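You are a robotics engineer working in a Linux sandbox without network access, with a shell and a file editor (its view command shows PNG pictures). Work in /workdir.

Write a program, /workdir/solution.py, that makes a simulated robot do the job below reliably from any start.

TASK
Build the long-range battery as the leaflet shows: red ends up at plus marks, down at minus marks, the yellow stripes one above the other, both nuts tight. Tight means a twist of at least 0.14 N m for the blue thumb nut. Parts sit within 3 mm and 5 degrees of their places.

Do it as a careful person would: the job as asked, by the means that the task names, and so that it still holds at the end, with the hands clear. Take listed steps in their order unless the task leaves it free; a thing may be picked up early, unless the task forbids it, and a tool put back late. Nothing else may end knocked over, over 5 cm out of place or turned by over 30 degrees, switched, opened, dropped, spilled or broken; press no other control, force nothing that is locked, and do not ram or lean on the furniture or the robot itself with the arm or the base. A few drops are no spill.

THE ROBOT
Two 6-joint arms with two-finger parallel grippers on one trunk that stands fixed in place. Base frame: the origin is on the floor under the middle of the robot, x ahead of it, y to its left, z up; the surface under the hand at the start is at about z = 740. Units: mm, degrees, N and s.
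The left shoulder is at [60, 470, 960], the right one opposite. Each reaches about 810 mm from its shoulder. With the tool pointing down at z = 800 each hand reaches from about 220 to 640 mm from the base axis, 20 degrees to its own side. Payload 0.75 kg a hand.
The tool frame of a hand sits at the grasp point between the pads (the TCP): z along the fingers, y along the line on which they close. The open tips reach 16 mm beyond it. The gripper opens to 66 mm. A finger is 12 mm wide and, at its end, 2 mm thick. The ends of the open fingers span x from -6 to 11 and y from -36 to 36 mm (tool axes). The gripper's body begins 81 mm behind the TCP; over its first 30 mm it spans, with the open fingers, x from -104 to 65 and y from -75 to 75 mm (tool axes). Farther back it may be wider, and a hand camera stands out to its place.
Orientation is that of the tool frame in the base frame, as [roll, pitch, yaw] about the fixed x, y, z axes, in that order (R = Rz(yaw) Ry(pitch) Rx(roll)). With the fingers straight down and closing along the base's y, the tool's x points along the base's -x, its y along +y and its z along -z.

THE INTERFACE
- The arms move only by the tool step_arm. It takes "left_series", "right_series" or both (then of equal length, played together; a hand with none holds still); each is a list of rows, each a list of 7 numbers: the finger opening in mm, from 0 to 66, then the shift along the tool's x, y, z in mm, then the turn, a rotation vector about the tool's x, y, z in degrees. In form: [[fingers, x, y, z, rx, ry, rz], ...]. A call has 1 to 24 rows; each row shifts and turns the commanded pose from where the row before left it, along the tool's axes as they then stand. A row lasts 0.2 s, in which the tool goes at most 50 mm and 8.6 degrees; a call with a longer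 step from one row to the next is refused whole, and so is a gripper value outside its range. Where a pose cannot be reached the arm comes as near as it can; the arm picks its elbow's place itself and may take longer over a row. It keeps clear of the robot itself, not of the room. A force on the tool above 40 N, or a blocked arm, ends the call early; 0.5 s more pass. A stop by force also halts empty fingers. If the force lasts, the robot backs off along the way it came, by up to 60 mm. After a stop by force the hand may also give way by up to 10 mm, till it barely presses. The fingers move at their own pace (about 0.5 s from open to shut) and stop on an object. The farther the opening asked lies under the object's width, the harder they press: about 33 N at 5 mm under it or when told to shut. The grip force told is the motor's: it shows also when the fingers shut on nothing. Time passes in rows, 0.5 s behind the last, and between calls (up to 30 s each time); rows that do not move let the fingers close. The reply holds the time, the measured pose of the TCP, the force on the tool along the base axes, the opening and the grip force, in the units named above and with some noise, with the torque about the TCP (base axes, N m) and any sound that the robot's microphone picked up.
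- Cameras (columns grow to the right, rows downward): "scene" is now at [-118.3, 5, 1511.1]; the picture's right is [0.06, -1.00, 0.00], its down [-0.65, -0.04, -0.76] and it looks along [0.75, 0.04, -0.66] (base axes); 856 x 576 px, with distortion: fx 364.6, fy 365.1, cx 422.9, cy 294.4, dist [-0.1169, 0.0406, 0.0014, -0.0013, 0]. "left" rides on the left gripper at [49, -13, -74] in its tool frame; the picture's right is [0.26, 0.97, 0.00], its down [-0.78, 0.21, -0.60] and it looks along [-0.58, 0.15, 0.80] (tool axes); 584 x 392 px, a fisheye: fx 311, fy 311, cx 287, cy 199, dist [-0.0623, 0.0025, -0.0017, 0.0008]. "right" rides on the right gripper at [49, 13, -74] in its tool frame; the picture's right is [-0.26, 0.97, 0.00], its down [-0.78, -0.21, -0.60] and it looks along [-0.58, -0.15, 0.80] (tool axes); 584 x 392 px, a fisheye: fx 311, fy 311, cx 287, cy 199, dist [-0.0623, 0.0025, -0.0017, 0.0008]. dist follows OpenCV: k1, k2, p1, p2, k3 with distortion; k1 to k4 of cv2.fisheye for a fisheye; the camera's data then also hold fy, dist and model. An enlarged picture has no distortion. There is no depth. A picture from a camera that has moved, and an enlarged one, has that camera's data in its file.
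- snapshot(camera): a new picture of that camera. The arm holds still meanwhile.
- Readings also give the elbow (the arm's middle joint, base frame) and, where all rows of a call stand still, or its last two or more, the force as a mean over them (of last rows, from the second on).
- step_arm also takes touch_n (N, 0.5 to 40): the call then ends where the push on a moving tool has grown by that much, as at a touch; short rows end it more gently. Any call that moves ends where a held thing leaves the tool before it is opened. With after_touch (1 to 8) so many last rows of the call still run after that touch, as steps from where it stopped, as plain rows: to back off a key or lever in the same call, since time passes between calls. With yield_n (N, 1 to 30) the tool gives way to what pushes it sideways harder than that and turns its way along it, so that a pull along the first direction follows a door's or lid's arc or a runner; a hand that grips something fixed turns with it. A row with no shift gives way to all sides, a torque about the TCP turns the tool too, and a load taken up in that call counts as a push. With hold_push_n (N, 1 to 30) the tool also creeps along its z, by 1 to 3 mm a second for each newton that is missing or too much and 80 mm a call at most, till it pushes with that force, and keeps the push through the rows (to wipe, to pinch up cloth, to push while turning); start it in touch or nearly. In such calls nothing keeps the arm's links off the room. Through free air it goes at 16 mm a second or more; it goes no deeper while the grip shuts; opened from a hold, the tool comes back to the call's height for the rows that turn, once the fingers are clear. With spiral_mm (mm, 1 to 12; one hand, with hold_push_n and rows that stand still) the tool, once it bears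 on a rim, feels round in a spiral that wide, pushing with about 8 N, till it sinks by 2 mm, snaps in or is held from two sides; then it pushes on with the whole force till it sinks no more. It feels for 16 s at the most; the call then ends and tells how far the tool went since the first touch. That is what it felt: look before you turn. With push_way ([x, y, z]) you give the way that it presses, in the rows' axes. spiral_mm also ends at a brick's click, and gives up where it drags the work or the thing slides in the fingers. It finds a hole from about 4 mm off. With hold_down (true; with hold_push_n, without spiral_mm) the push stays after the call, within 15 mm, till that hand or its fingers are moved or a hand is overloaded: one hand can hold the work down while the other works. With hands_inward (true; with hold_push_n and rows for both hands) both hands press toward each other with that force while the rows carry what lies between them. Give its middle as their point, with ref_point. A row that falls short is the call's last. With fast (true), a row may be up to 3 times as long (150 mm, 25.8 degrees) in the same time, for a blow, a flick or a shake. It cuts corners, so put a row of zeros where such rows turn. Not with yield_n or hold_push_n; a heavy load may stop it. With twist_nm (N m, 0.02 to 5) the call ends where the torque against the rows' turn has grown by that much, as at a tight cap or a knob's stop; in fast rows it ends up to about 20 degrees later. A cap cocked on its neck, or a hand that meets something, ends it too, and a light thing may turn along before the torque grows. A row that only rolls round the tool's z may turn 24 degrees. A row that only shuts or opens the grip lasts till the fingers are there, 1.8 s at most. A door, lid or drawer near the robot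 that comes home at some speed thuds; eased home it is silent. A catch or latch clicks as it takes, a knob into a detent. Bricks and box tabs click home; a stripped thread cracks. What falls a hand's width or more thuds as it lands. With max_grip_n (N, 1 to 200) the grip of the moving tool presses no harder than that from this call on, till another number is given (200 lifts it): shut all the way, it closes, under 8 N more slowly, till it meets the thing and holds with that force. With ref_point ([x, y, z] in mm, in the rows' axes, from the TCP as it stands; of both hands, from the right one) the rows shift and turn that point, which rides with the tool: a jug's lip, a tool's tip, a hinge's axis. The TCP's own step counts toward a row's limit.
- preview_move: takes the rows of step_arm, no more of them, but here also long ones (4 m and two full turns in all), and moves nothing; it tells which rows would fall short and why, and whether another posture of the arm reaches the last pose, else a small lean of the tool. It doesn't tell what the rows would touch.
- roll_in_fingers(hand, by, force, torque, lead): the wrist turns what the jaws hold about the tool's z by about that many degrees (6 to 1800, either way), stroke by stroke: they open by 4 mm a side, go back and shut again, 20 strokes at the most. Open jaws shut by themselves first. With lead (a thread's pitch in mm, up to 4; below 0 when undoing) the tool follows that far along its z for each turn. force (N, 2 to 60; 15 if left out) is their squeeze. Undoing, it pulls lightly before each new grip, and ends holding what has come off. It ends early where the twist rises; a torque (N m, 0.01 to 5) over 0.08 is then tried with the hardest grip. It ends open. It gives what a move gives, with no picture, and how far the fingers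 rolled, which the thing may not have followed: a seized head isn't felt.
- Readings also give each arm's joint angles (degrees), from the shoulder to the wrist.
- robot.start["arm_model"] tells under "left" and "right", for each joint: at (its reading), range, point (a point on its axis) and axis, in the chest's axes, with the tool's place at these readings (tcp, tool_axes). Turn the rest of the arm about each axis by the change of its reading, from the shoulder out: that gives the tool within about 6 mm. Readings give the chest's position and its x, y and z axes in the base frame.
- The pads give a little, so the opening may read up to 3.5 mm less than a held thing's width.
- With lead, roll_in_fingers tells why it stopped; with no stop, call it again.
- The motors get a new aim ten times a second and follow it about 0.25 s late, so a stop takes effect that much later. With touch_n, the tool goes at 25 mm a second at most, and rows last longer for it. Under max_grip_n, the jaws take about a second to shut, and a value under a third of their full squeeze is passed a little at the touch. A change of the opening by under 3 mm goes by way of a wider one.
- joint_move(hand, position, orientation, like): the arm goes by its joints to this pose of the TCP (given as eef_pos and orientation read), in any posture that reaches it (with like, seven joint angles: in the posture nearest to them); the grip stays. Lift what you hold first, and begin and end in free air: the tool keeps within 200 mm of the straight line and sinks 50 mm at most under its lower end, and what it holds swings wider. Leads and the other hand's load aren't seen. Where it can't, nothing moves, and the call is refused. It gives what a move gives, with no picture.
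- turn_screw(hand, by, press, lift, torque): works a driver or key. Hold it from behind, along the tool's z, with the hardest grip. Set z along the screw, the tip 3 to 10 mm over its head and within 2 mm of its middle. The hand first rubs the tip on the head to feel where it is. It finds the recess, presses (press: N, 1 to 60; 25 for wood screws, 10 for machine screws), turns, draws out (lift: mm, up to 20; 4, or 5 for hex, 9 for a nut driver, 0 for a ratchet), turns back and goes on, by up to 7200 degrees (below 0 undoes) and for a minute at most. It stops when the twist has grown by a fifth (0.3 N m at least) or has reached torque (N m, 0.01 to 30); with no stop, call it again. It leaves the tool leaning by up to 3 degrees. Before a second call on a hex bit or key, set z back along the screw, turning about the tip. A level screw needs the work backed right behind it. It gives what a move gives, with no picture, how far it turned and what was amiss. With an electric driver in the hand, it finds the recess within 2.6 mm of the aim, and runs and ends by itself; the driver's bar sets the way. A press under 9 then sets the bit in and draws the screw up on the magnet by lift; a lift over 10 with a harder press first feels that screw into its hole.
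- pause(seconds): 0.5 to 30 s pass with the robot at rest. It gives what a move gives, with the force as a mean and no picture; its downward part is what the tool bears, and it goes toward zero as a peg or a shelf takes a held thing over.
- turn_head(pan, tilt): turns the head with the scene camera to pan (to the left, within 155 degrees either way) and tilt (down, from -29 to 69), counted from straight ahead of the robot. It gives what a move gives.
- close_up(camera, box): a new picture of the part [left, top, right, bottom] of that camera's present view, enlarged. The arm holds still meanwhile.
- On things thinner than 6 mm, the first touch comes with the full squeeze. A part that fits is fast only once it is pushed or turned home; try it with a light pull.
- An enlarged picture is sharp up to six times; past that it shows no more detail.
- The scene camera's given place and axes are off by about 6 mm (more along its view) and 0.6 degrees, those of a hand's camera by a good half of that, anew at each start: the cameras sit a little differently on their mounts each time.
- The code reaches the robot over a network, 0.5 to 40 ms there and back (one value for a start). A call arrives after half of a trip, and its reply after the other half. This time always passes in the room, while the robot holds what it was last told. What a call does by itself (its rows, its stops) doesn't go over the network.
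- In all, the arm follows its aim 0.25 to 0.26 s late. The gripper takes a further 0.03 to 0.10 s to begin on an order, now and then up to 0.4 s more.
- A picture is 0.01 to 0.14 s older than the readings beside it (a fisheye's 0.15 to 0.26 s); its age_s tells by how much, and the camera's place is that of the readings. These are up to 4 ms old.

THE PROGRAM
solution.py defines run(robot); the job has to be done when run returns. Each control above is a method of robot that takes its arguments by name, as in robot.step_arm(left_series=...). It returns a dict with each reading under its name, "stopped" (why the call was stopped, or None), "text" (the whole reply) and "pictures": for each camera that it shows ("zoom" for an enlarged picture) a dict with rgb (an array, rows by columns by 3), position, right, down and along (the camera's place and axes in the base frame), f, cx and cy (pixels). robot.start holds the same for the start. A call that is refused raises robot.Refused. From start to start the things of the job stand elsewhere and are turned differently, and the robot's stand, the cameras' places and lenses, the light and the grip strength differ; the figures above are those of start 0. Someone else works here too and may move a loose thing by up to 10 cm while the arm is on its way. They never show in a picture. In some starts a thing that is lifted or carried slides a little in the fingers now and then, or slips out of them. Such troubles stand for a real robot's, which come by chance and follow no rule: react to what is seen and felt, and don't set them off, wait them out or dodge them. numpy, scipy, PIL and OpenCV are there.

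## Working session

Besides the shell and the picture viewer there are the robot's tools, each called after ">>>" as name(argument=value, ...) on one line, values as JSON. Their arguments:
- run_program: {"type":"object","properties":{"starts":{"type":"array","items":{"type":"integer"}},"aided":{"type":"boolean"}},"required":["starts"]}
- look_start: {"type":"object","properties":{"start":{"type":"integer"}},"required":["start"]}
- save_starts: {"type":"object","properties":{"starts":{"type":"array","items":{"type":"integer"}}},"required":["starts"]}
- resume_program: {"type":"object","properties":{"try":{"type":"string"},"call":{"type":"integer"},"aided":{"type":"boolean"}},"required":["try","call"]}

Start 0 reads:
t: 0.0
left_eef_pos: [324.9, 141.3, 1038.5]
left_orientation: [179.1, -0.8, 179.8]
left_wrist_force: [0.5, -0.8, -0.4]
left_moment: [0.0, -0.05, 0.0]
left_grip_width: 66.0
left_finger_force: 0.0
left_joint angles: [51.1, 13.2, 0.0, 76.9, 0.1, 91.2, 50.9]
left_elbow: [139.0, 372.2, 1239.0]
right_eef_pos: [329.4, -127.0, 1040.2]
right_orientation: [-179.0, -0.8, -179.8]
right_wrist_force: [0.2, 0.4, 0.8]
right_moment: [-0.03, -0.05, 0.01]
right_grip_width: 66.0
right_finger_force: 0.0
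right_joint angles: [51.8, 16.2, 0.0, 72.2, 0.1, 92.9, 51.6]
right_elbow: [147.0, -359.2, 1231.0]
chest position: [0.1, -0.1, 960.2]
chest axes: [[1.0, 0.0, 0.0], [0.0, 1.0, 0.0], [0.0, 0.0, 1.0]]
head pan, tilt: [3.2, 41.0]
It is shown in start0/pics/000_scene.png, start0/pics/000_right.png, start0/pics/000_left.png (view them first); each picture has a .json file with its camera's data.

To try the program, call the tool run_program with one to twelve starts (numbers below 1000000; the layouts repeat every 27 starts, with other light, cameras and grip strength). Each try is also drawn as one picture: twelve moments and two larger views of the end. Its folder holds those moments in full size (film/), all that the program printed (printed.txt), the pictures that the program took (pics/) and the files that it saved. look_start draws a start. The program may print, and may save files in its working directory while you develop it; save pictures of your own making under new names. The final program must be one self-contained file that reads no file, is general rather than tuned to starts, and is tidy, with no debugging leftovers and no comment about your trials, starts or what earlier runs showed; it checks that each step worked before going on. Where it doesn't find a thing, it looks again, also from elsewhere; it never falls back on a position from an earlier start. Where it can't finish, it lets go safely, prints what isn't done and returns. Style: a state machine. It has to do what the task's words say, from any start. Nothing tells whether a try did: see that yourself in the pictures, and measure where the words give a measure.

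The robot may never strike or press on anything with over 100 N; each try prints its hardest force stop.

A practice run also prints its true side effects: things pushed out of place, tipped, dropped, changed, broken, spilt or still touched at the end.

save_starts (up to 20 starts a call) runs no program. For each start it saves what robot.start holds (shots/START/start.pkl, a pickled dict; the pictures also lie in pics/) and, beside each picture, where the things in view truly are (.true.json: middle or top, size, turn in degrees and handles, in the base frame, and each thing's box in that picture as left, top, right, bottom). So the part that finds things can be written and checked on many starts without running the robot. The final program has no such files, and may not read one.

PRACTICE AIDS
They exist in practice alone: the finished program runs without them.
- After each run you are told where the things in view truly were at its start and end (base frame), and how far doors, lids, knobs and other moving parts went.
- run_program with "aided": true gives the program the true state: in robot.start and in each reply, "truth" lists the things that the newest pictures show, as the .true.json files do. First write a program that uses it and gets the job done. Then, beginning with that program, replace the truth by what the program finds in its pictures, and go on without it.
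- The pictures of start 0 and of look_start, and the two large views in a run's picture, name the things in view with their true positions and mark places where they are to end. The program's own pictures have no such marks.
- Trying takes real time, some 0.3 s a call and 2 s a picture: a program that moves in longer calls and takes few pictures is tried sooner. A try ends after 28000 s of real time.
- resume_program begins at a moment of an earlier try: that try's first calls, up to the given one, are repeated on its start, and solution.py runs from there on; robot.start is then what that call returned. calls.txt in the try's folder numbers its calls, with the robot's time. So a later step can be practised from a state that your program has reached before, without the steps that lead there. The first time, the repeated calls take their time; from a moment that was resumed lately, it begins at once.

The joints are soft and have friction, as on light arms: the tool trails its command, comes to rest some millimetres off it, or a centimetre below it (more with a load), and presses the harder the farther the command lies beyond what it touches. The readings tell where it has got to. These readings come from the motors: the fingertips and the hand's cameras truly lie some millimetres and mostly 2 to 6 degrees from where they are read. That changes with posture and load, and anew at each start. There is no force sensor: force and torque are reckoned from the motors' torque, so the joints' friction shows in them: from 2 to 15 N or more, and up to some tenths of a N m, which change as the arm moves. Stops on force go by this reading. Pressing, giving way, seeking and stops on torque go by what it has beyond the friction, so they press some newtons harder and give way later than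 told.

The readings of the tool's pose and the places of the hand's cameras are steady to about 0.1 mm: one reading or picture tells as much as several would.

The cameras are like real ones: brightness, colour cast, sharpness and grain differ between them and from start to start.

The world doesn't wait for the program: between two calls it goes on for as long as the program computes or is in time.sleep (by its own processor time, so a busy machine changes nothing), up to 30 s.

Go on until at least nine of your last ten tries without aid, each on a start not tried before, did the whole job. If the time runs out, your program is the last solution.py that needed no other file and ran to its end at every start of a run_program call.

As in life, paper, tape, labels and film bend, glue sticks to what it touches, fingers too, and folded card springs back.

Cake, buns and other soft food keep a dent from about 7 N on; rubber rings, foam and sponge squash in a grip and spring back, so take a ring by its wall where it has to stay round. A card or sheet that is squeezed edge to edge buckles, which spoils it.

```bash
cd /workdir; ls -laR . | head -50; cat start0/pics/*.json; nproc; free -g; python3 -c "import cv2, numpy, scipy; print(cv2.__version__, numpy.__version__, scipy.__version__)"; pip list 2>/dev/null
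```

```text
.:
total 16
drwxr-xr-x  4 agent agent 4096 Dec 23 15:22 .
drwxr-xr-x 22 root  root  4096 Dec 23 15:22 ..
drwxr-xr-x  2 agent agent 4096 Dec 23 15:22 pics
drwxr-xr-x  3 agent agent 4096 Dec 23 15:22 start0

./pics:
total 8
drwxr-xr-x 2 agent agent 4096 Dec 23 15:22 .
drwxr-xr-x 4 agent agent 4096 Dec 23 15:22 ..

./start0:
total 12
drwxr-xr-x 3 agent agent 4096 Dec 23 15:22 .
drwxr-xr-x 4 agent agent 4096 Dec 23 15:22 ..
drwxr-xr-x 2 agent agent 4096 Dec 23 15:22 pics

./start0/pics:
total 1204
drwxr-xr-x 2 agent agent   4096 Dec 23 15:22 .
drwxr-xr-x 3 agent agent   4096 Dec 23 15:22 ..
-rw-r--r-- 1 agent agent    270 Jan  1  1970 000_left.json
-rw-r--r-- 1 agent agent 294929 Jan  1  1970 000_left.png
-rw-r--r-- 1 agent agent    276 Jan  1  1970 000_right.json
-rw-r--r-- 1 agent agent 332966 Jan  1  1970 000_right.png
-rw-r--r-- 1 agent agent    273 Jan  1  1970 000_scene.json
-rw-r--r-- 1 agent agent 576400 Jan  1  1970 000_scene.png
{"position": [277.4, 127.8, 1114.1], "right": [-0.253, 0.9672, 0.0189], "down": [0.784, 0.1937, 0.5897], "along": [0.5668, 0.164, -0.8074], "f": 311.0, "cx": 287.0, "cy": 199.0, "fy": 311.0, "dist": [-0.0623, 0.0025, -0.0017, 0.0008], "model": "fisheye", "age_s": 0.214}{"position": [281.9, -111.9, 1115.9], "right": [0.2526, 0.9673, -0.0197], "down": [0.7845, -0.1929, 0.5893], "along": [0.5664, -0.1643, -0.8076], "f": 311.0, "cx": 287.0, "cy": 199.0, "fy": 311.0, "dist": [-0.0623, 0.0025, -0.0017, 0.0008], "model": "fisheye", "age_s": 0.172}{"position": [-118.3, 5.0, 1511.1], "right": [0.0562, -0.9984, 0.0], "down": [-0.6545, -0.0369, -0.7552], "along": [0.754, 0.0425, -0.6555], "f": 364.6, "cx": 422.9, "cy": 294.4, "fy": 365.1, "dist": [-0.1169, 0.0406, 0.0014, -0.0013, 0], "model": "radial", "age_s": 0.097}2
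               total        used        free      shared  buff/cache   available
Mem:               3           0           3           0           0           3
Swap:              0           0           0
4.12.0 2.3.5 1.16.1
```

View /workdir/start0/pics/000_scene.png

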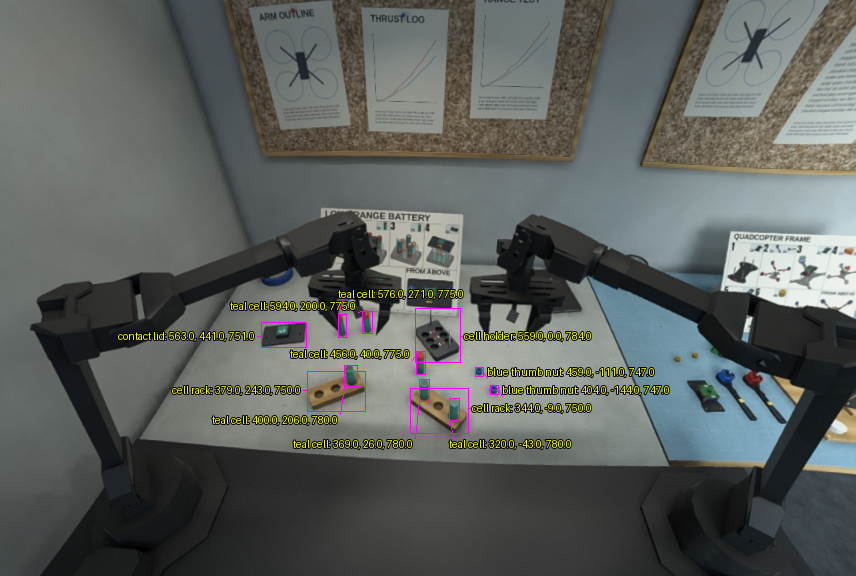

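View /workdir/start0/pics/000_right.png

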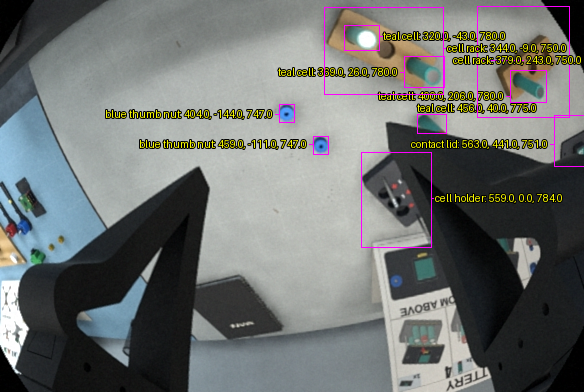

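View /workdir/start0/pics/000_left.png

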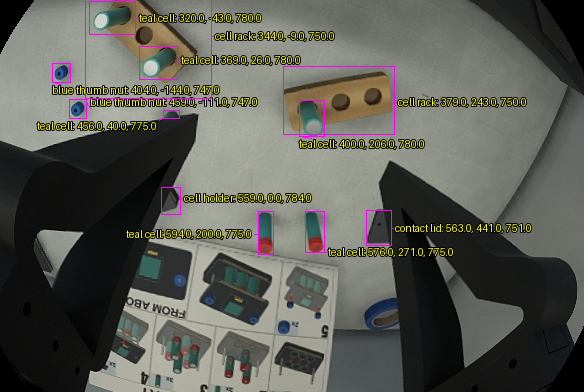

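>>> save_starts(starts=[0,1,2,3,4,5,6,7,8,9,10,11,12,13])

```text
shots/0: start.pkl, pics/000_scene.true.json, pics/000_right.true.json, pics/000_left.true.json
shots/1: start.pkl, pics/000_scene.true.json, pics/000_right.true.json, pics/000_left.true.json
shots/2: start.pkl, pics/000_scene.true.json, pics/000_right.true.json, pics/000_left.true.json
shots/3: start.pkl, pics/000_scene.true.json, pics/000_right.true.json, pics/000_left.true.json
shots/4: start.pkl, pics/000_scene.true.json, pics/000_right.true.json, pics/000_left.true.json
shots/5: start.pkl, pics/000_scene.true.json, pics/000_right.true.json, pics/000_left.true.json
shots/6: start.pkl, pics/000_scene.true.json, pics/000_right.true.json, pics/000_left.true.json
shots/7: start.pkl, pics/000_scene.true.json, pics/000_right.true.json, pics/000_left.true.json
shots/8: start.pkl, pics/000_scene.true.json, pics/000_right.true.json, pics/000_left.true.json
shots/9: start.pkl, pics/000_scene.true.json, pics/000_right.true.json, pics/000_left.true.json
shots/10: start.pkl, pics/000_scene.true.json, pics/000_right.true.json, pics/000_left.true.json
shots/11: start.pkl, pics/000_scene.true.json, pics/000_right.true.json, pics/000_left.true.json
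shots/12: start.pkl, pics/000_scene.true.json, pics/000_right.true.json, pics/000_left.true.json
shots/13: start.pkl, pics/000_scene.true.json, pics/000_right.true.json, pics/000_left.true.json
```

```bash
cd /workdir; cat > solution.py <<'EOF'
import numpy as np, pickle
def run(robot):
    s = robot.start
    for k,v in s.items():
        if k!='pictures': print(k, repr(v)[:3000])
    for c,p in s['pictures'].items():
        print(c, {k:(v if k!='rgb' else v.shape) for k,v in p.items()})
    print([a for a in dir(robot) if not a.startswith('_')])
    r = robot.joint_move(hand='left', position=[300,450,1000], orientation=[180,0,180])
    print(r['text'])
    r = robot.joint_move(hand='right', position=[300,-450,1000], orientation=[180,0,180])
    print(r['text'])
    r = robot.snapshot(camera='scene')
    print(r['text'])
    r = robot.close_up(camera='scene', box=[310,200,470,320])
    print(r['text'])
    for c,p in r['pictures'].items():
        print(c, {k:(v if k!='rgb' else v.shape) for k,v in p.items()})
    r = robot.close_up(camera='scene', box=[310,200,400,265])
    r = robot.close_up(camera='scene', box=[380,200,470,265])
    r = robot.close_up(camera='scene', box=[310,250,400,315])
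    r = robot.close_up(camera='scene', box=[380,250,470,315])
    r = robot.close_up(camera='scene', box=[395,300,485,365])
    r = robot.close_up(camera='scene', box=[245,305,335,365])
    r = robot.close_up(camera='scene', box=[440,350,530,410])
    r = robot.close_up(camera='scene', box=[250,290,520,450])
EOF
```

```text
(no output)
```

>>> run_program(starts=[0], aided=true)

```text
start 0: the program ran to its end; ended at 4 s after 12 calls; force stops 0; side effects: none; picture: runs/002_start0/film.png
truly, at the start (base frame, mm): cell holder middle [559.0, 0.0, 784.0], turned -148.0 degrees; teal cell middle [456.0, 40.0, 775.0], turned -110.0 degrees; teal cell middle [320.0, -43.0, 780.0], turned -125.0 degrees; teal cell middle [594.0, 200.0, 775.0], turned 113.0 degrees; teal cell middle [369.0, 26.0, 780.0], turned -125.0 degrees; teal cell middle [576.0, 271.0, 775.0], turned -139.0 degrees; teal cell middle [400.0, 206.0, 780.0], turned -61.0 degrees; contact lid middle [563.0, 441.0, 751.0], turned 102.0 degrees; blue thumb nut middle [459.0, -111.0, 747.0], turned 9.0 degrees; blue thumb nut middle [404.0, -144.0, 747.0], turned 75.0 degrees; cell rack middle [379.0, 243.0, 750.0], turned -61.0 degrees; cell rack middle [344.0, -9.0, 750.0], turned -125.0 degrees
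truly, at the end (base frame, mm): cell holder middle [559.0, 0.0, 784.0], turned -148.0 degrees; teal cell middle [456.0, 40.0, 775.0], turned -110.0 degrees; teal cell middle [320.0, -43.0, 780.0], turned -125.0 degrees; teal cell middle [594.0, 200.0, 775.0], turned 113.0 degrees; teal cell middle [369.0, 26.0, 780.0], turned -125.0 degrees; teal cell middle [576.0, 271.0, 775.0], turned -139.0 degrees; teal cell middle [400.0, 206.0, 780.0], turned -61.0 degrees; contact lid middle [563.0, 441.0, 751.0], turned 102.0 degrees; blue thumb nut middle [459.0, -111.0, 747.0], turned 9.0 degrees; blue thumb nut middle [404.0, -144.0, 747.0], turned 75.0 degrees; cell rack middle [379.0, 243.0, 750.0], turned -61.0 degrees; flight stack plate middle [403.0, -698.0, 751.0], turned -87.0 degrees; blue motor arm middle [405.0, -781.0, 760.0], turned 4.0 degrees
e_s': 0.097, 'rgb': (576, 856, 3)}
right {'position': array([ 281.9, -111.9, 1115.9]), 'right': array([ 0.2526,  0.9673, -0.0197]), 'down': array([ 0.7845, -0.1929,  0.5893]), 'along': array([ 0.5664, -0.1643, -0.8076]), 'f': 311.0, 'cx': 287.0, 'cy': 199.0, 'fy': 311.0, 'dist': array([-0.0623,  0.0025, -0.0017,  0.0008]), 'model': 'fisheye', 'age_s': 0.172, 'rgb': (392, 584, 3)}
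left {'position': array([ 277.4,  127.8, 1114.1]), 'right': array([-0.253 ,  0.9672,  0.0189]), 'down': array([0.784 , 0.1937, 0.5897]), 'along': array([ 0.5668,  0.164 , -0.8074]), 'f': 311.0, 'cx': 287.0, 'cy': 199.0, 'fy': 311.0, 'dist': array([-0.0623,  0.0025, -0.0017,  0.0008]), 'model': 'fisheye', 'age_s': 0.214, 'rgb': (392, 584, 3)}
['Refused', 'start']
t: 1.7
left_eef_pos: [299.2, 448.9, 995.8]
left_orientation: [-180.0, -1.1, -179.8]
left_wrist_force: [3.5, -1.2, 0.7]
left_moment: [-0.05, 0.05, 0.08]
left_grip_width: 66.0
left_finger_force: 0.1
left_joint angles: [5.0, -20.4, 0.0, 123.2, 0.1, 78.3, 5.1]
left_elbow: [11.1, 474.0, 1261.9]
right_eef_pos: [329.4, -126.9, 1040.3]
right_orientation: [-179.0, -0.8, -179.8]
right_wrist_force: [-1.2, -2.0, -0.5]
right_moment: [0.02, 0.02, 0.01]
right_grip_width: 66.0
right_finger_force: 0.2
right_joint angles: [51.8, 16.2, 0.0, 72.2, 0.1, 92.9, 51.6]
right_elbow: [147.0, -359.2, 1231.0]
chest position: [0.1, -0.1, 960.2]
chest axes: [[1.0, 0.0001, 0.0], [-0.0001, 1.0, 0.0], [0.0, 0.0, 1.0]]
head pan, tilt: [3.2, 41.0]
t: 3.4
left_eef_pos: [298.7, 448.9, 995.3]
left_orientation: [-180.0, -1.1, -179.9]
left_wrist_force: [3.1, -0.2, 0.3]
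left_moment: [0.0, 0.11, 0.07]
left_grip_width: 66.0
left_finger_force: 0.0
left_joint angles: [5.0, -20.4, 0.0, 123.3, 0.1, 78.2, 5.1]
left_elbow: [11.1, 474.0, 1261.9]
right_eef_pos: [300.2, -448.7, 996.9]
right_orientation: [180.0, -0.8, -179.8]
right_wrist_force: [4.3, 1.2, 2.4]
right_moment: [-0.02, 0.03, -0.07]
right_grip_width: 66.0
right_finger_force: 0.1
right_joint angles: [5.0, -20.4, 0.0, 123.0, 0.0, 78.3, 4.8]
right_elbow: [10.9, -474.0, 1261.9]
chest position: [0.1, -0.1, 960.2]
chest axes: [[1.0, -0.0001, 0.0], [0.0001, 1.0, 0.0], [0.0, 0.0, 1.0]]
head pan, tilt: [3.2, 41.0]
taken
4.72 times; it has an f, cx and cy of its own
zoom {'position': array([-118.4,    5. , 1511.1]), 'right': array([ 0.0562, -0.9984,  0.    ]), 'down': array([-0.6545, -0.0368, -0.7552]), 'along': array([ 0.754 ,  0.0424, -0.6555]), 'f': 1719.2, 'cx': 586.6, 'cy': 453.3, 'age_s': 0.094, 'rgb': (575, 856, 3)}
```

```bash
cd /workdir; ls -R runs | head -70; cat runs/002_start0/printed.txt | head -60 | cut -c1-3500; cat runs/002_start0/calls.txt; cat shots/0/pics/000_scene.true.json
```

```text
runs:
002_start0

runs/002_start0:
calls.txt
film
film.png
pics
printed.txt
solution.py

runs/002_start0/film:
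00_0s.png
01_0s.png
02_0s.png
03_3s.png
04_3s.png
05_3s.png
06_3s.png
07_3s.png
08_3s.png
09_4s.png
10_4s.png
11_4s.png

runs/002_start0/pics:
000_left.json
000_left.png
000_right.json
000_right.png
000_scene.json
000_scene.png
003_scene.json
003_scene.png
004_zoom.json
004_zoom.png
005_zoom.json
005_zoom.png
006_zoom.json
006_zoom.png
007_zoom.json
007_zoom.png
008_zoom.json
008_zoom.png
009_zoom.json
009_zoom.png
010_zoom.json
010_zoom.png
011_zoom.json
011_zoom.png
012_zoom.json
012_zoom.png
stopped None
text 't: 0.0\nleft_eef_pos: [324.9, 141.3, 1038.5]\nleft_orientation: [179.1, -0.8, 179.8]\nleft_wrist_force: [0.5, -0.8, -0.4]\nleft_moment: [0.0, -0.05, 0.0]\nleft_grip_width: 66.0\nleft_finger_force: 0.0\nleft_joint angles: [51.1, 13.2, 0.0, 76.9, 0.1, 91.2, 50.9]\nleft_elbow: [139.0, 372.2, 1239.0]\nright_eef_pos: [329.4, -127.0, 1040.2]\nright_orientation: [-179.0, -0.8, -179.8]\nright_wrist_force: [0.2, 0.4, 0.8]\nright_moment: [-0.03, -0.05, 0.01]\nright_grip_width: 66.0\nright_finger_force: 0.0\nright_joint angles: [51.8, 16.2, 0.0, 72.2, 0.1, 92.9, 51.6]\nright_elbow: [147.0, -359.2, 1231.0]\nchest position: [0.1, -0.1, 960.2]\nchest axes: [[1.0, 0.0, 0.0], [0.0, 1.0, 0.0], [0.0, 0.0, 1.0]]\nhead pan, tilt: [3.2, 41.0]'
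t 0.0
left_eef_pos [324.9, 141.3, 1038.5]
left_orientation [179.1, -0.8, 179.8]
left_wrist_force [0.5, -0.8, -0.4]
left_moment [0.0, -0.05, 0.0]
left_grip_width 66.0
left_finger_force 0.0
left_joint angles [51.1, 13.2, 0.0, 76.9, 0.1, 91.2, 50.9]
left_elbow [139.0, 372.2, 1239.0]
right_eef_pos [329.4, -127.0, 1040.2]
right_orientation [-179.0, -0.8, -179.8]
right_wrist_force [0.2, 0.4, 0.8]
right_moment [-0.03, -0.05, 0.01]
right_grip_width 66.0
right_finger_force 0.0
right_joint angles [51.8, 16.2, 0.0, 72.2, 0.1, 92.9, 51.6]
right_elbow [147.0, -359.2, 1231.0]
chest position [0.1, -0.1, 960.2]
chest axes [[1.0, 0.0, 0.0], [0.0, 1.0, 0.0], [0.0, 0.0, 1.0]]
head pan, tilt [3.2, 41.0]
truth [{'name': 'cell holder', 'centre': [559.0, 0.0, 784.0], 'size': [122.0, 76.0, 87.0], 'yaw': -148.0, 'tilt': 0, 'foot_top_z': [740.0, 827.0]}, {'name': 'teal cell', 'centre': [456.0, 40.0, 775.0], 'size': [21.0, 21.0, 70.0], 'yaw': -110.0, 'tilt': 0, 'foot_top_z': [740.0, 810.0]}, {'name': 'teal cell', 'centre': [320.0, -43.0, 780.0], 'size': [21.0, 21.0, 70.0], 'yaw': -125.0, 'tilt': 180, 'foot_top_z': [745.0, 815.0]}, {'name': 'teal cell', 'centre': [594.0, 200.0, 775.0], 'size': [21.0, 21.0, 70.0], 'yaw': 113.0, 'tilt': 0, 'foot_top_z': [740.0, 810.0]}, {'name': 'teal cell', 'centre': [369.0, 26.0, 780.0], 'size': [21.0, 21.0, 70.0], 'yaw': -125.0, 'tilt': 180, 'foot_top_z': [745.0, 815.0]}, {'name': 'teal cell', 'centre': [576.0, 271.0, 775.0], 'size': [21.0, 21.0, 70.0], 'yaw': -139.0, 'tilt': 0, 'foot_top_z': [740.0, 810.0]}, {'name': 'teal cell', 'centre': [400.0, 206.0, 780.0], 'size': [21.0, 21.0, 70.0], 'yaw': -61.0, 'tilt': 180, 'foot_top_z': [745.0, 815.0]}, {'name': 'contact lid', 'centre': [563.0, 441.0, 751.0], 'size': [122.0, 76.0, 22.0], 'yaw': 102.0, 'tilt': 0, 'foot_top_z':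 [740.0, 762.0]}, {'name': 'blue thumb nut', 'centre': [459.0, -111.0, 747.0], 'size': [19.0, 19.0, 14.0], 'yaw': 9.0, 'tilt': 0, 'foot_top_z': [740.0, 754.0]}, {'name': 'blue thumb nut', 'centre': [404.0, -144.0, 747.0], 'size': [19.0, 19.0, 14.0], 'yaw': 75.0, 'tilt': 0, 'foot_top_z': [740.0, 754.0]}, {'name': 'cell rack', 'centre': [379.0, 243.0, 750.0], 'size': [132.0, 52.0, 20.0], 'yaw': -61.0, 'tilt': 0, 'foot_top_z': [740.0, 760.0]}, {'name': 'cell rack', 'centre': [344.0, -9.0, 750.0], 'size': [132.0, 52.0, 20.0], 'yaw': -125.0, 'tilt': 0, 'foot_top_z': [740.0, 760.0]}]
arm_model {'left': {'at': [51.13, 13.17, 0.0, 76.88, 0.07, 91.17, 50.93], 'range': [[-175.0, 175.0], [-104.0, 70.0], [0.0, 0.0], [2.0, 178.0], [-175.0, 175.0], [-105.0, 126.0], [-175.0, 175.0]], 'point': [[60.0, 470.0, -48.1], [60.0, 470.0, 0.0], [60.0, 470.0, 0.0], [139.3, 371.6, 278.5], [264.8, 215.9, 278.4], [327.5, 138.0, 278.3], [326.0, 139.7, 173.6]], 'axis': [[0.0, 0.0, -1.0], [0.7786, 0.6275, 0.0], [0.0, 0.0, 0.0], [0.7786, 0.6275, 0.0], [-0.6275, 0.7786, 0.0008], [0.7786, 0.6275, -0.0012], [0.0142, -0.0157, 0.9998]], 'slides': [False, False, False, False, False, False, False], 'tcp': [324.8, 141.2, 78.6], 'tool_axes': [[-0.9999, 0.0027, 0.0134], [0.0029, 0.9999, 0.0157], [-0.0134, 0.0157, -0.9998]]}, 'right': {'at': [51.83, 16.19, 0.0, 72.22, 0.06, 92.88, 51.59], 'range': [[-175.0, 175.0], [-104.0, 70.0], [0.0, 0.0], [2.0, 178.0], [-175.0, 175.0], [-105.0, 126.0], [-175.0, 175.0]], 'point': [[60.0, -470.0, -48.0], [60.0, -470.0, 0.0], [60.0, -470.0, 0.0], [147.0, -359.3, 271.5], [270.6, -202.1, 277.0], [332.4, -123.5, 279.8], [330.8, -125.3, 175.1]], 'axis': [[0.0, 0.0, 1.0], [-0.7862, 0.618, 0.0], [0.0, 0.0, 0.0], [-0.7862, 0.618, 0.0], [0.6177, 0.7859, 0.0277], [-0.7862, 0.6179, 0.001],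 [-0.0147, -0.0171, -0.9997]], 'slides': [False, False, False, False, False, False, False], 'tcp': [329.5, -126.9, 80.1], 'tool_axes': [[-0.9999, -0.0034, 0.014], [-0.0037, 0.9998, -0.0171], [-0.0139, -0.0171, -0.9998]]}}
scene {'position': array([-118.3,    5. , 1511.1]), 'right': array([ 0.0562, -0.9984,  0.    ]), 'down': array([-0.6545, -0.0369, -0.7552]), 'along': array([ 0.754 ,  0.0425, -0.6555]), 'f': 364.6, 'cx': 422.9, 'cy': 294.4, 'fy': 365.1, 'dist': array([-0.1169,  0.0406,  0.0014, -0.0013,  0.    ]), 'model': 'radial', 'age_s': 0.097, 'rgb': (576, 856, 3)}
right {'position': array([ 281.9, -111.9, 1115.9]), 'right': array([ 0.2526,  0.9673, -0.0197]), 'down': array([ 0.7845, -0.1929,  0.5893]), 'along': array([ 0.5664, -0.1643, -0.8076]), 'f': 311.0, 'cx': 287.0, 'cy': 199.0, 'fy': 311.0, 'dist': array([-0.0623,  0.0025, -0.0017,  0.0008]), 'model': 'fisheye', 'age_s': 0.172, 'rgb': (392, 584, 3)}
left {'position': array([ 277.4,  127.8, 1114.1]), 'right': array([-0.253 ,  0.9672,  0.0189]), 'down': array([0.784 , 0.1937, 0.5897]), 'along': array([ 0.5668,  0.164 , -0.8074]), 'f': 311.0, 'cx': 287.0, 'cy': 199.0, 'fy': 311.0, 'dist': array([-0.0623,  0.0025, -0.0017,  0.0008]), 'model': 'fisheye', 'age_s': 0.214, 'rgb': (392, 584, 3)}
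['Refused', 'start']
t: 1.7
left_eef_pos: [299.2, 448.9, 995.8]
left_orientation: [-180.0, -1.1, -179.8]
left_wrist_force: [3.5, -1.2, 0.7]
left_moment: [-0.05, 0.05, 0.08]
left_grip_width: 66.0
left_finger_force: 0.1
left_joint angles: [5.0, -20.4, 0.0, 123.2, 0.1, 78.3, 5.1]
left_elbow: [11.1, 474.0, 1261.9]
right_eef_pos: [329.4, -126.9, 1040.3]
right_orientation: [-179.0, -0.8, -179.8]
right_wrist_force: [-1.2, -2.0, -0.5]
right_moment: [0.02, 0.02, 0.01]
right_grip_width: 66.0
right_finger_force: 0.2
right_joint angles: [51.8, 16.2, 0.0, 72.2, 0.1, 92.9, 51.6]
right_elbow: [147.0, -359.2, 1231.0]
chest position: [0.1, -0.1, 960.2]
chest axes: [[1.0, 0.0001, 0.0], [-0.0001, 1.0, 0.0], [0.0, 0.0, 1.0]]
head pan, tilt: [3.2, 41.0]
t: 3.4
left_eef_pos: [298.7, 448.9, 995.3]
left_orientation: [-180.0, -1.1, -179.9]
left_wrist_force: [3.1, -0.2, 0.3]
left_moment: [0.0, 0.11, 0.07]
left_grip_width: 66.0
left_finger_force: 0.0
left_joint angles: [5.0, -20.4, 0.0, 123.3, 0.1, 78.2, 5.1]
left_elbow: [11.1, 474.0, 1261.9]
right_eef_pos: [300.2, -448.7, 996.9]
right_orientation: [180.0, -0.8, -179.8]
right_wrist_force: [4.3, 1.2, 2.4]
1 1.7 s joint_move
2 3.4 s joint_move
3 3.4 s snapshot
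4 3.4 s close_up
5 3.4 s close_up
6 3.4 s close_up
7 3.4 s close_up
8 3.5 s close_up
9 3.5 s close_up
10 3.5 s close_up
11 3.5 s close_up
12 3.5 s close_up
{"time_s": 0.0, "things": [{"name": "cell holder", "centre": [559.0, 0.0, 784.0], "size": [122.0, 76.0, 87.0], "yaw": -148.0, "tilt": 0, "foot_top_z": [740.0, 827.0], "box": [415, 308, 460, 362]}, {"name": "teal cell", "centre": [456.0, 40.0, 775.0], "size": [21.0, 21.0, 70.0], "yaw": -110.0, "tilt": 0, "foot_top_z": [740.0, 810.0], "box": [416, 351, 425, 374]}, {"name": "teal cell", "centre": [320.0, -43.0, 780.0], "size": [21.0, 21.0, 70.0], "yaw": -125.0, "tilt": 180, "foot_top_z": [745.0, 815.0], "box": [449, 398, 459, 420]}, {"name": "teal cell", "centre": [594.0, 200.0, 775.0], "size": [21.0, 21.0, 70.0], "yaw": 113.0, "tilt": 0, "foot_top_z": [740.0, 810.0], "box": [362, 311, 372, 333]}, {"name": "teal cell", "centre": [369.0, 26.0, 780.0], "size": [21.0, 21.0, 70.0], "yaw": -125.0, "tilt": 180, "foot_top_z": [745.0, 815.0], "box": [419, 379, 429, 401]}, {"name": "teal cell", "centre": [576.0, 271.0, 775.0], "size": [21.0, 21.0, 70.0], "yaw": -139.0, "tilt": 0, "foot_top_z": [740.0, 810.0], "box": [338, 314, 346, 337]}, {"name": "teal cell", "centre": [400.0, 206.0, 780.0], "size": [21.0, 21.0, 70.0], "yaw": -61.0, "tilt": 180, "foot_top_z": [745.0, 815.0], "box": [344, 365, 357, 386]}, {"name": "contact lid", "centre": [563.0, 441.0, 751.0], "size": [122.0, 76.0, 22.0], "yaw": 102.0, "tilt": 0, "foot_top_z": [740.0, 762.0], "box": [261, 322, 306, 347]}, {"name": "blue thumb nut", "centre": [459.0, -111.0, 747.0], "size": [19.0, 19.0, 14.0], "yaw": 9.0, "tilt": 0, "foot_top_z": [740.0, 754.0], "box": [475, 367, 483, 376]}, {"name": "blue thumb nut", "centre": [404.0, -144.0, 747.0], "size": [19.0, 19.0, 14.0],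 "yaw": 75.0, "tilt": 0, "foot_top_z": [740.0, 754.0], "box": [490, 385, 498, 394]}, {"name": "cell rack", "centre": [379.0, 243.0, 750.0], "size": [132.0, 52.0, 20.0], "yaw": -61.0, "tilt": 0, "foot_top_z": [740.0, 760.0], "box": [307, 371, 365, 411]}, {"name": "cell rack", "centre": [344.0, -9.0, 750.0], "size": [132.0, 52.0, 20.0], "yaw": -125.0, "tilt": 0, "foot_top_z": [740.0, 760.0], "box": [410, 388, 468, 433]}]}
```

View /workdir/runs/002_start0/pics/004_zoom.png

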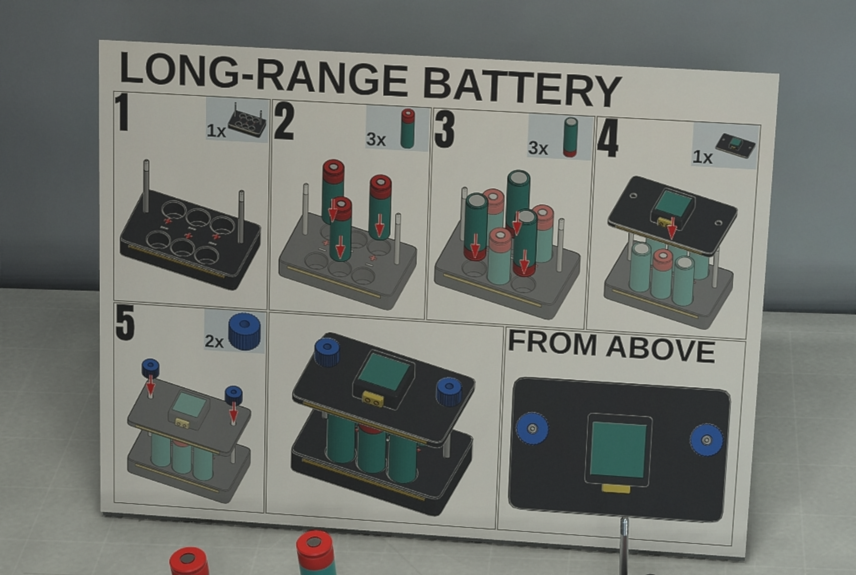

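View /workdir/runs/002_start0/pics/012_zoom.png

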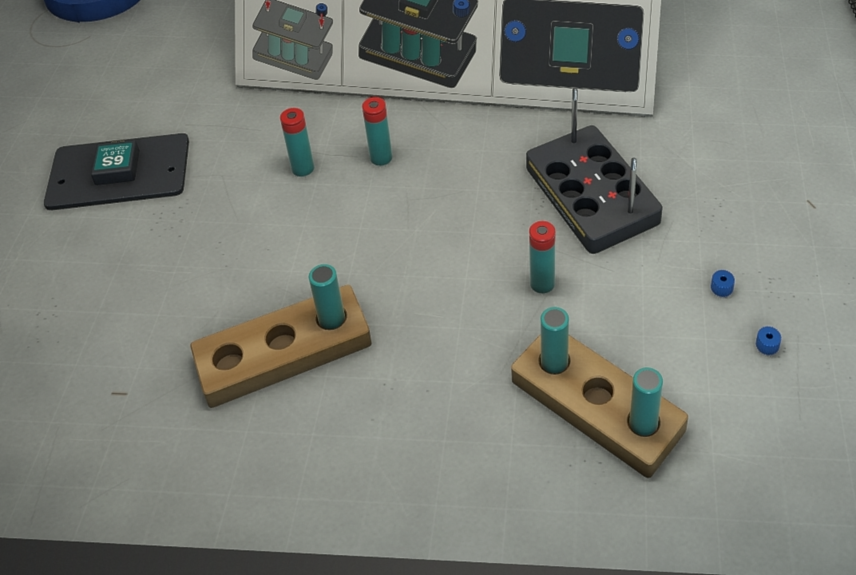

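View /workdir/runs/002_start0/pics/009_zoom.png

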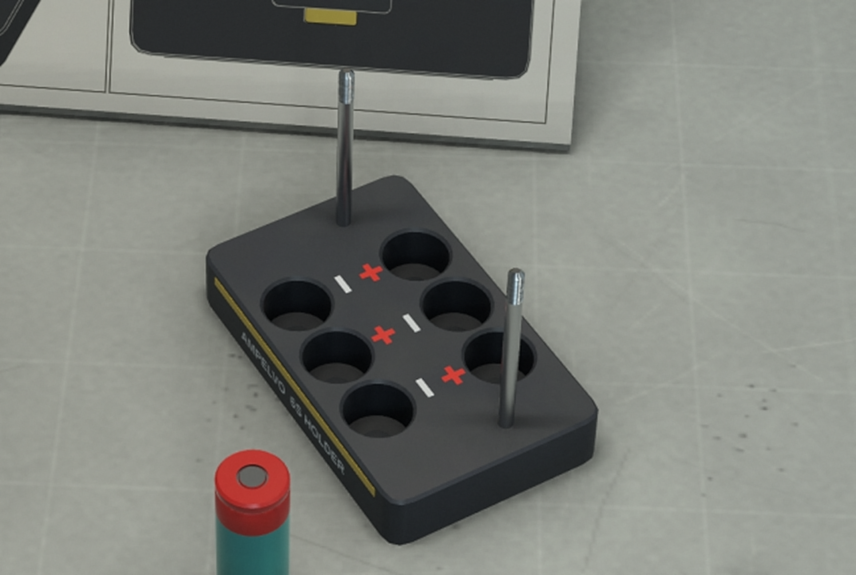

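View /workdir/runs/002_start0/film.png

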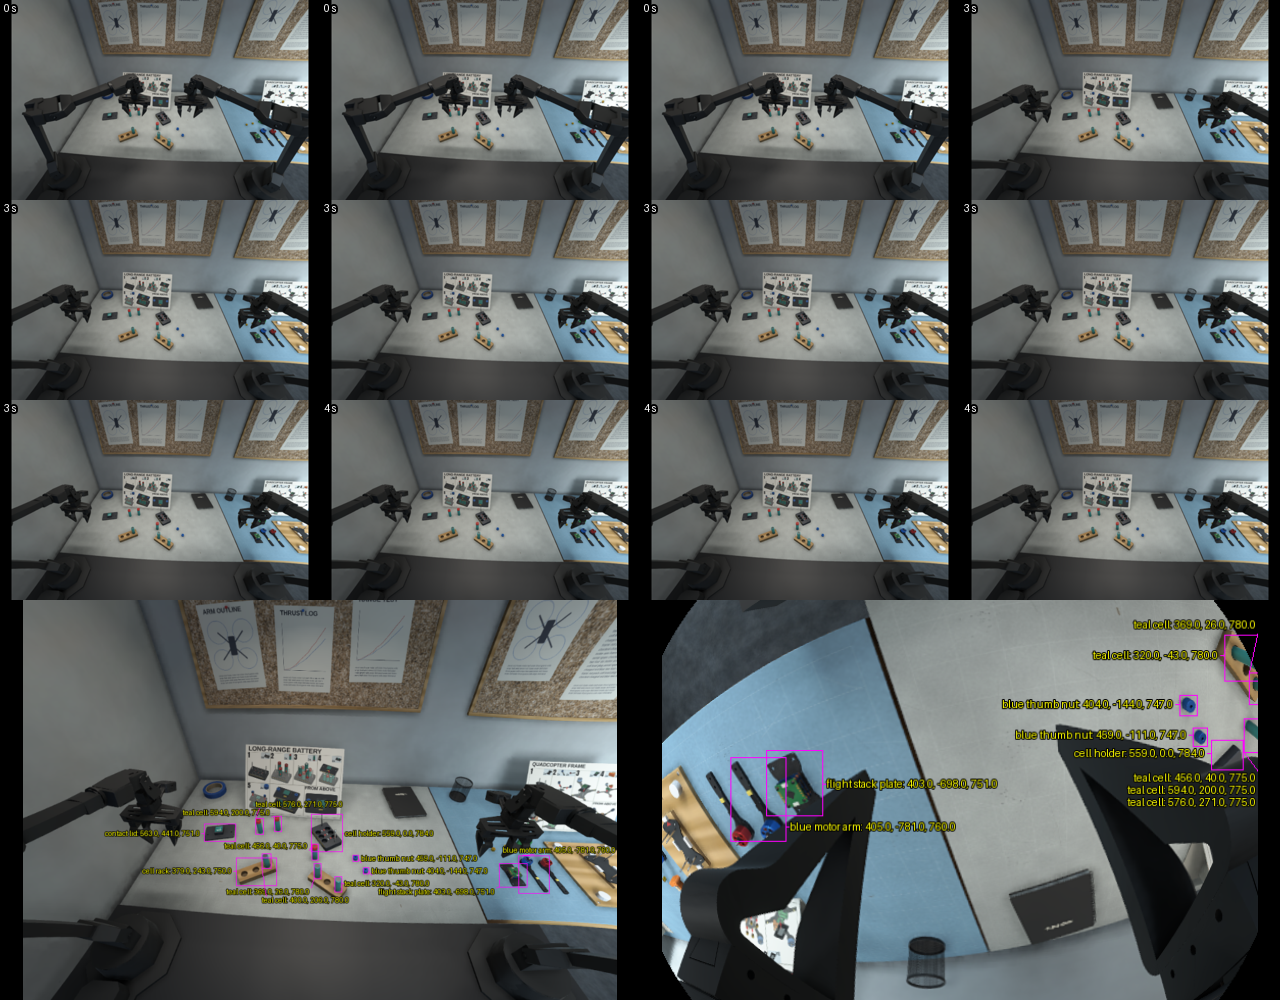

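```bash
cd /workdir; python3 -c "
import json,glob
for s in range(14):
    d={}
    for c in ['scene','left','right']:
        for t in json.load(open(f'shots/{s}/pics/000_{c}.true.json'))['things']:
            d[(t['name'],tuple(t['centre']))]=t
    print('--',s)
    print('; '.join(f\"{t['name']} {[int(x) for x in t['centre']]} y{int(t['yaw'])} t{t['tilt']}\" for t in d.values()))
"
python3 -c "
import cv2,numpy as np
ims=[cv2.imread(f'shots/{s}/pics/000_scene.png')[170:500,170:690] for s in range(1,13)]
cv2.imwrite('/tmp/m.png',np.vstack([np.hstack(ims[i*3:i*3+3]) for i in range(4)]))
ims=[cv2.imread(f'runs/002_start0/pics/{s:03d}_zoom.png') for s in [5,6,7,8,10,11]]
ims=[cv2.resize(i,(800,560)) for i in ims]
cv2.imwrite('/tmp/m2.png',np.vstack([np.hstack(ims[i*2:i*2+2]) for i in range(3)]))
"
```

```text
-- 0
cell holder [559, 0, 784] y-148 t0; teal cell [456, 40, 775] y-110 t0; teal cell [320, -43, 780] y-125 t180; teal cell [594, 200, 775] y113 t0; teal cell [369, 26, 780] y-125 t180; teal cell [576, 271, 775] y-139 t0; teal cell [400, 206, 780] y-61 t180; contact lid [563, 441, 751] y102 t0; blue thumb nut [459, -111, 747] y9 t0; blue thumb nut [404, -144, 747] y75 t0; cell rack [379, 243, 750] y-61 t0; cell rack [344, -9, 750] y-125 t0
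-- 1
cell holder [541, 38, 784] y16 t0; teal cell [332, -186, 775] y-66 t0; teal cell [371, -77, 780] y-65 t180; teal cell [358, 296, 775] y-29 t0; teal cell [335, -1, 780] y-65 t180; teal cell [590, 142, 775] y123 t0; teal cell [476, 163, 780] y-103 t180; contact lid [602, 494, 751] y-89 t0; blue thumb nut [630, -71, 747] y-178 t0; blue thumb nut [552, -200, 747] y-46 t0; cell rack [485, 204, 750] y-103 t0; cell rack [353, -39, 750] y-65 t0; leaflet [808, 101, 873] y-90 t0
-- 2
cell holder [557, 11, 784] y21 t0; teal cell [457, -303, 775] y72 t0; teal cell [524, -216, 780] y-59 t180; teal cell [709, 270, 775] y-4 t0; teal cell [481, -144, 780] y-59 t180; teal cell [398, 24, 775] y-122 t0; teal cell [471, 140, 780] y-90 t180; contact lid [423, 441, 751] y-90 t0; blue thumb nut [530, -80, 747] y113 t0; blue thumb nut [602, -305, 747] y-91 t0; cell rack [471, 182, 750] y-90 t0; cell rack [503, -180, 750] y-59 t0
-- 3
cell holder [548, 39, 784] y-81 t0; teal cell [347, -283, 775] y-118 t0; teal cell [364, -126, 780] y-112 t180; teal cell [399, 244, 775] y-43 t0; teal cell [396, -48, 780] y-112 t180; teal cell [505, 154, 775] y-152 t0; teal cell [521, 256, 780] y-78 t180; contact lid [692, 362, 751] y-149 t0; blue thumb nut [606, -155, 747] y-146 t0; blue thumb nut [471, -268, 747] y-6 t0; cell rack [380, -87, 750] y-112 t0
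-- 4
cell holder [580, 89, 784] y-74 t0; teal cell [377, -204, 775] y84 t0; teal cell [432, -103, 780] y-115 t180; teal cell [471, 124, 775] y-74 t0; teal cell [468, -27, 780] y-115 t180; teal cell [452, 546, 775] y-166 t0; teal cell [349, 163, 780] y-121 t180; contact lid [568, 357, 751] y-129 t0; blue thumb nut [619, -108, 747] y96 t0; blue thumb nut [357, -285, 747] y106 t0; cell rack [450, -65, 750] y-115 t0; cell rack [371, 199, 750] y-121 t0
-- 5
cell holder [396, 113, 784] y9 t0; teal cell [502, 45, 775] y144 t0; teal cell [435, -93, 780] y-90 t180; teal cell [369, 440, 775] y26 t0; teal cell [435, -9, 780] y-90 t180; teal cell [587, -51, 775] y170 t0; teal cell [616, 123, 780] y-87 t180; contact lid [544, 457, 751] y-78 t0; blue thumb nut [402, -199, 747] y153 t0; blue thumb nut [514, -199, 747] y101 t0; cell rack [435, -51, 750] y-90 t0
-- 6
cell holder [520, 78, 784] y178 t0; teal cell [359, 95, 775] y127 t0; teal cell [439, -115, 780] y-54 t180; teal cell [445, 155, 775] y-176 t0; teal cell [389, -47, 780] y-54 t180; teal cell [435, 361, 775] y20 t0; teal cell [517, 217, 780] y-92 t180; contact lid [517, 482, 751] y-5 t0; blue thumb nut [528, -185, 747] y155 t0; blue thumb nut [479, -307, 747] y35 t0; cell rack [414, -81, 750] y-54 t0; cell rack [518, 259, 750] y-92 t0; leaflet [751, 70, 873] y-103 t0
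-- 7
cell holder [292, 150, 784] y-104 t0; teal cell [396, 73, 775] y-20 t0; teal cell [484, -142, 780] y-74 t180; teal cell [466, 266, 775] y78 t0; teal cell [461, -61, 780] y-74 t180; teal cell [562, -31, 775] y22 t0; teal cell [389, 181, 780] y-99 t180; contact lid [516, 389, 751] y13 t0; blue thumb nut [587, -301, 747] y-60 t0; blue thumb nut [401, -278, 747] y20 t0; cell rack [395, 222, 750] y-99 t0; cell rack [473, -102, 750] y-74 t0
-- 8
cell holder [616, 139, 784] y130 t0; teal cell [539, -209, 775] y-26 t0; teal cell [424, -90, 780] y-72 t180; teal cell [556, 4, 775] y98 t0; teal cell [397, -11, 780] y-72 t180; teal cell [270, 340, 775] y42 t0; teal cell [447, 138, 780] y-106 t180; contact lid [331, 495, 751] y175 t0; blue thumb nut [676, -189, 747] y-64 t0; blue thumb nut [451, -336, 747] y22 t0; cell rack [458, 178, 750] y-106 t0; cell rack [411, -51, 750] y-72 t0
-- 9
cell holder [529, 40, 784] y77 t0; teal cell [583, -158, 775] y-162 t0; teal cell [380, -129, 780] y-103 t180; teal cell [592, 249, 775] y-26 t0; teal cell [400, -48, 780] y-103 t180; teal cell [555, 139, 775] y-180 t0; teal cell [422, 114, 780] y-82 t180; contact lid [450, 328, 751] y130 t0; blue thumb nut [560, -235, 747] y-142 t0; blue thumb nut [466, -199, 747] y-136 t0; cell rack [416, 155, 750] y-82 t0; cell rack [390, -88, 750] y-103 t0
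-- 10
cell holder [410, 8, 784] y-38 t0; teal cell [427, -168, 775] y147 t0; teal cell [564, -122, 780] y-103 t180; teal cell [336, 188, 775] y174 t0; teal cell [582, -40, 780] y-103 t180; teal cell [418, 110, 775] y-140 t0; teal cell [548, 137, 780] y-93 t180; contact lid [568, 395, 751] y-133 t0; blue thumb nut [512, -189, 747] y-169 t0; blue thumb nut [394, -298, 747] y96 t0; cell rack [550, 179, 750] y-93 t0; cell rack [573, -81, 750] y-103 t0
-- 11
cell holder [367, -177, 784] y64 t0; teal cell [381, -293, 775] y87 t0; teal cell [516, -40, 780] y-82 t180; teal cell [537, 252, 775] y-132 t0; teal cell [504, 44, 780] y-82 t180; teal cell [462, 173, 775] y-30 t0; teal cell [343, 93, 780] y-100 t180; contact lid [572, 426, 751] y-148 t0; blue thumb nut [488, -231, 747] y-23 t0; blue thumb nut [560, -278, 747] y-14 t0; cell rack [350, 134, 750] y-100 t0; cell rack [510, 2, 750] y-82 t0; leaflet [771, 92, 873] y-89 t0
-- 12
cell holder [513, 6, 784] y49 t0; teal cell [590, -201, 775] y-80 t0; teal cell [356, -138, 780] y-97 t180; teal cell [557, 121, 775] y147 t0; teal cell [366, -55, 780] y-97 t180; teal cell [392, 34, 775] y-168 t0; teal cell [437, 164, 780] y-62 t180; contact lid [546, 375, 751] y92 t0; blue thumb nut [478, -190, 747] y-157 t0; blue thumb nut [588, -344, 747] y-122 t0; cell rack [418, 201, 750] y-62 t0; cell rack [361, -96, 750] y-97 t0; leaflet [768, 145, 873] y-80 t0
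-- 13
cell holder [447, -15, 784] y101 t0; teal cell [645, 81, 775] y59 t0; teal cell [581, -200, 780] y-70 t180; teal cell [399, 246, 775] y-161 t0; teal cell [552, -122, 780] y-70 t180; teal cell [622, 157, 775] y-5 t0; teal cell [461, 152, 780] y-100 t180; contact lid [638, 370, 751] y-64 t0; blue thumb nut [458, -226, 747] y120 t0; blue thumb nut [363, -283, 747] y-102 t0; cell rack [468, 193, 750] y-100 t0; cell rack [566, -161, 750] y-70 t0
```

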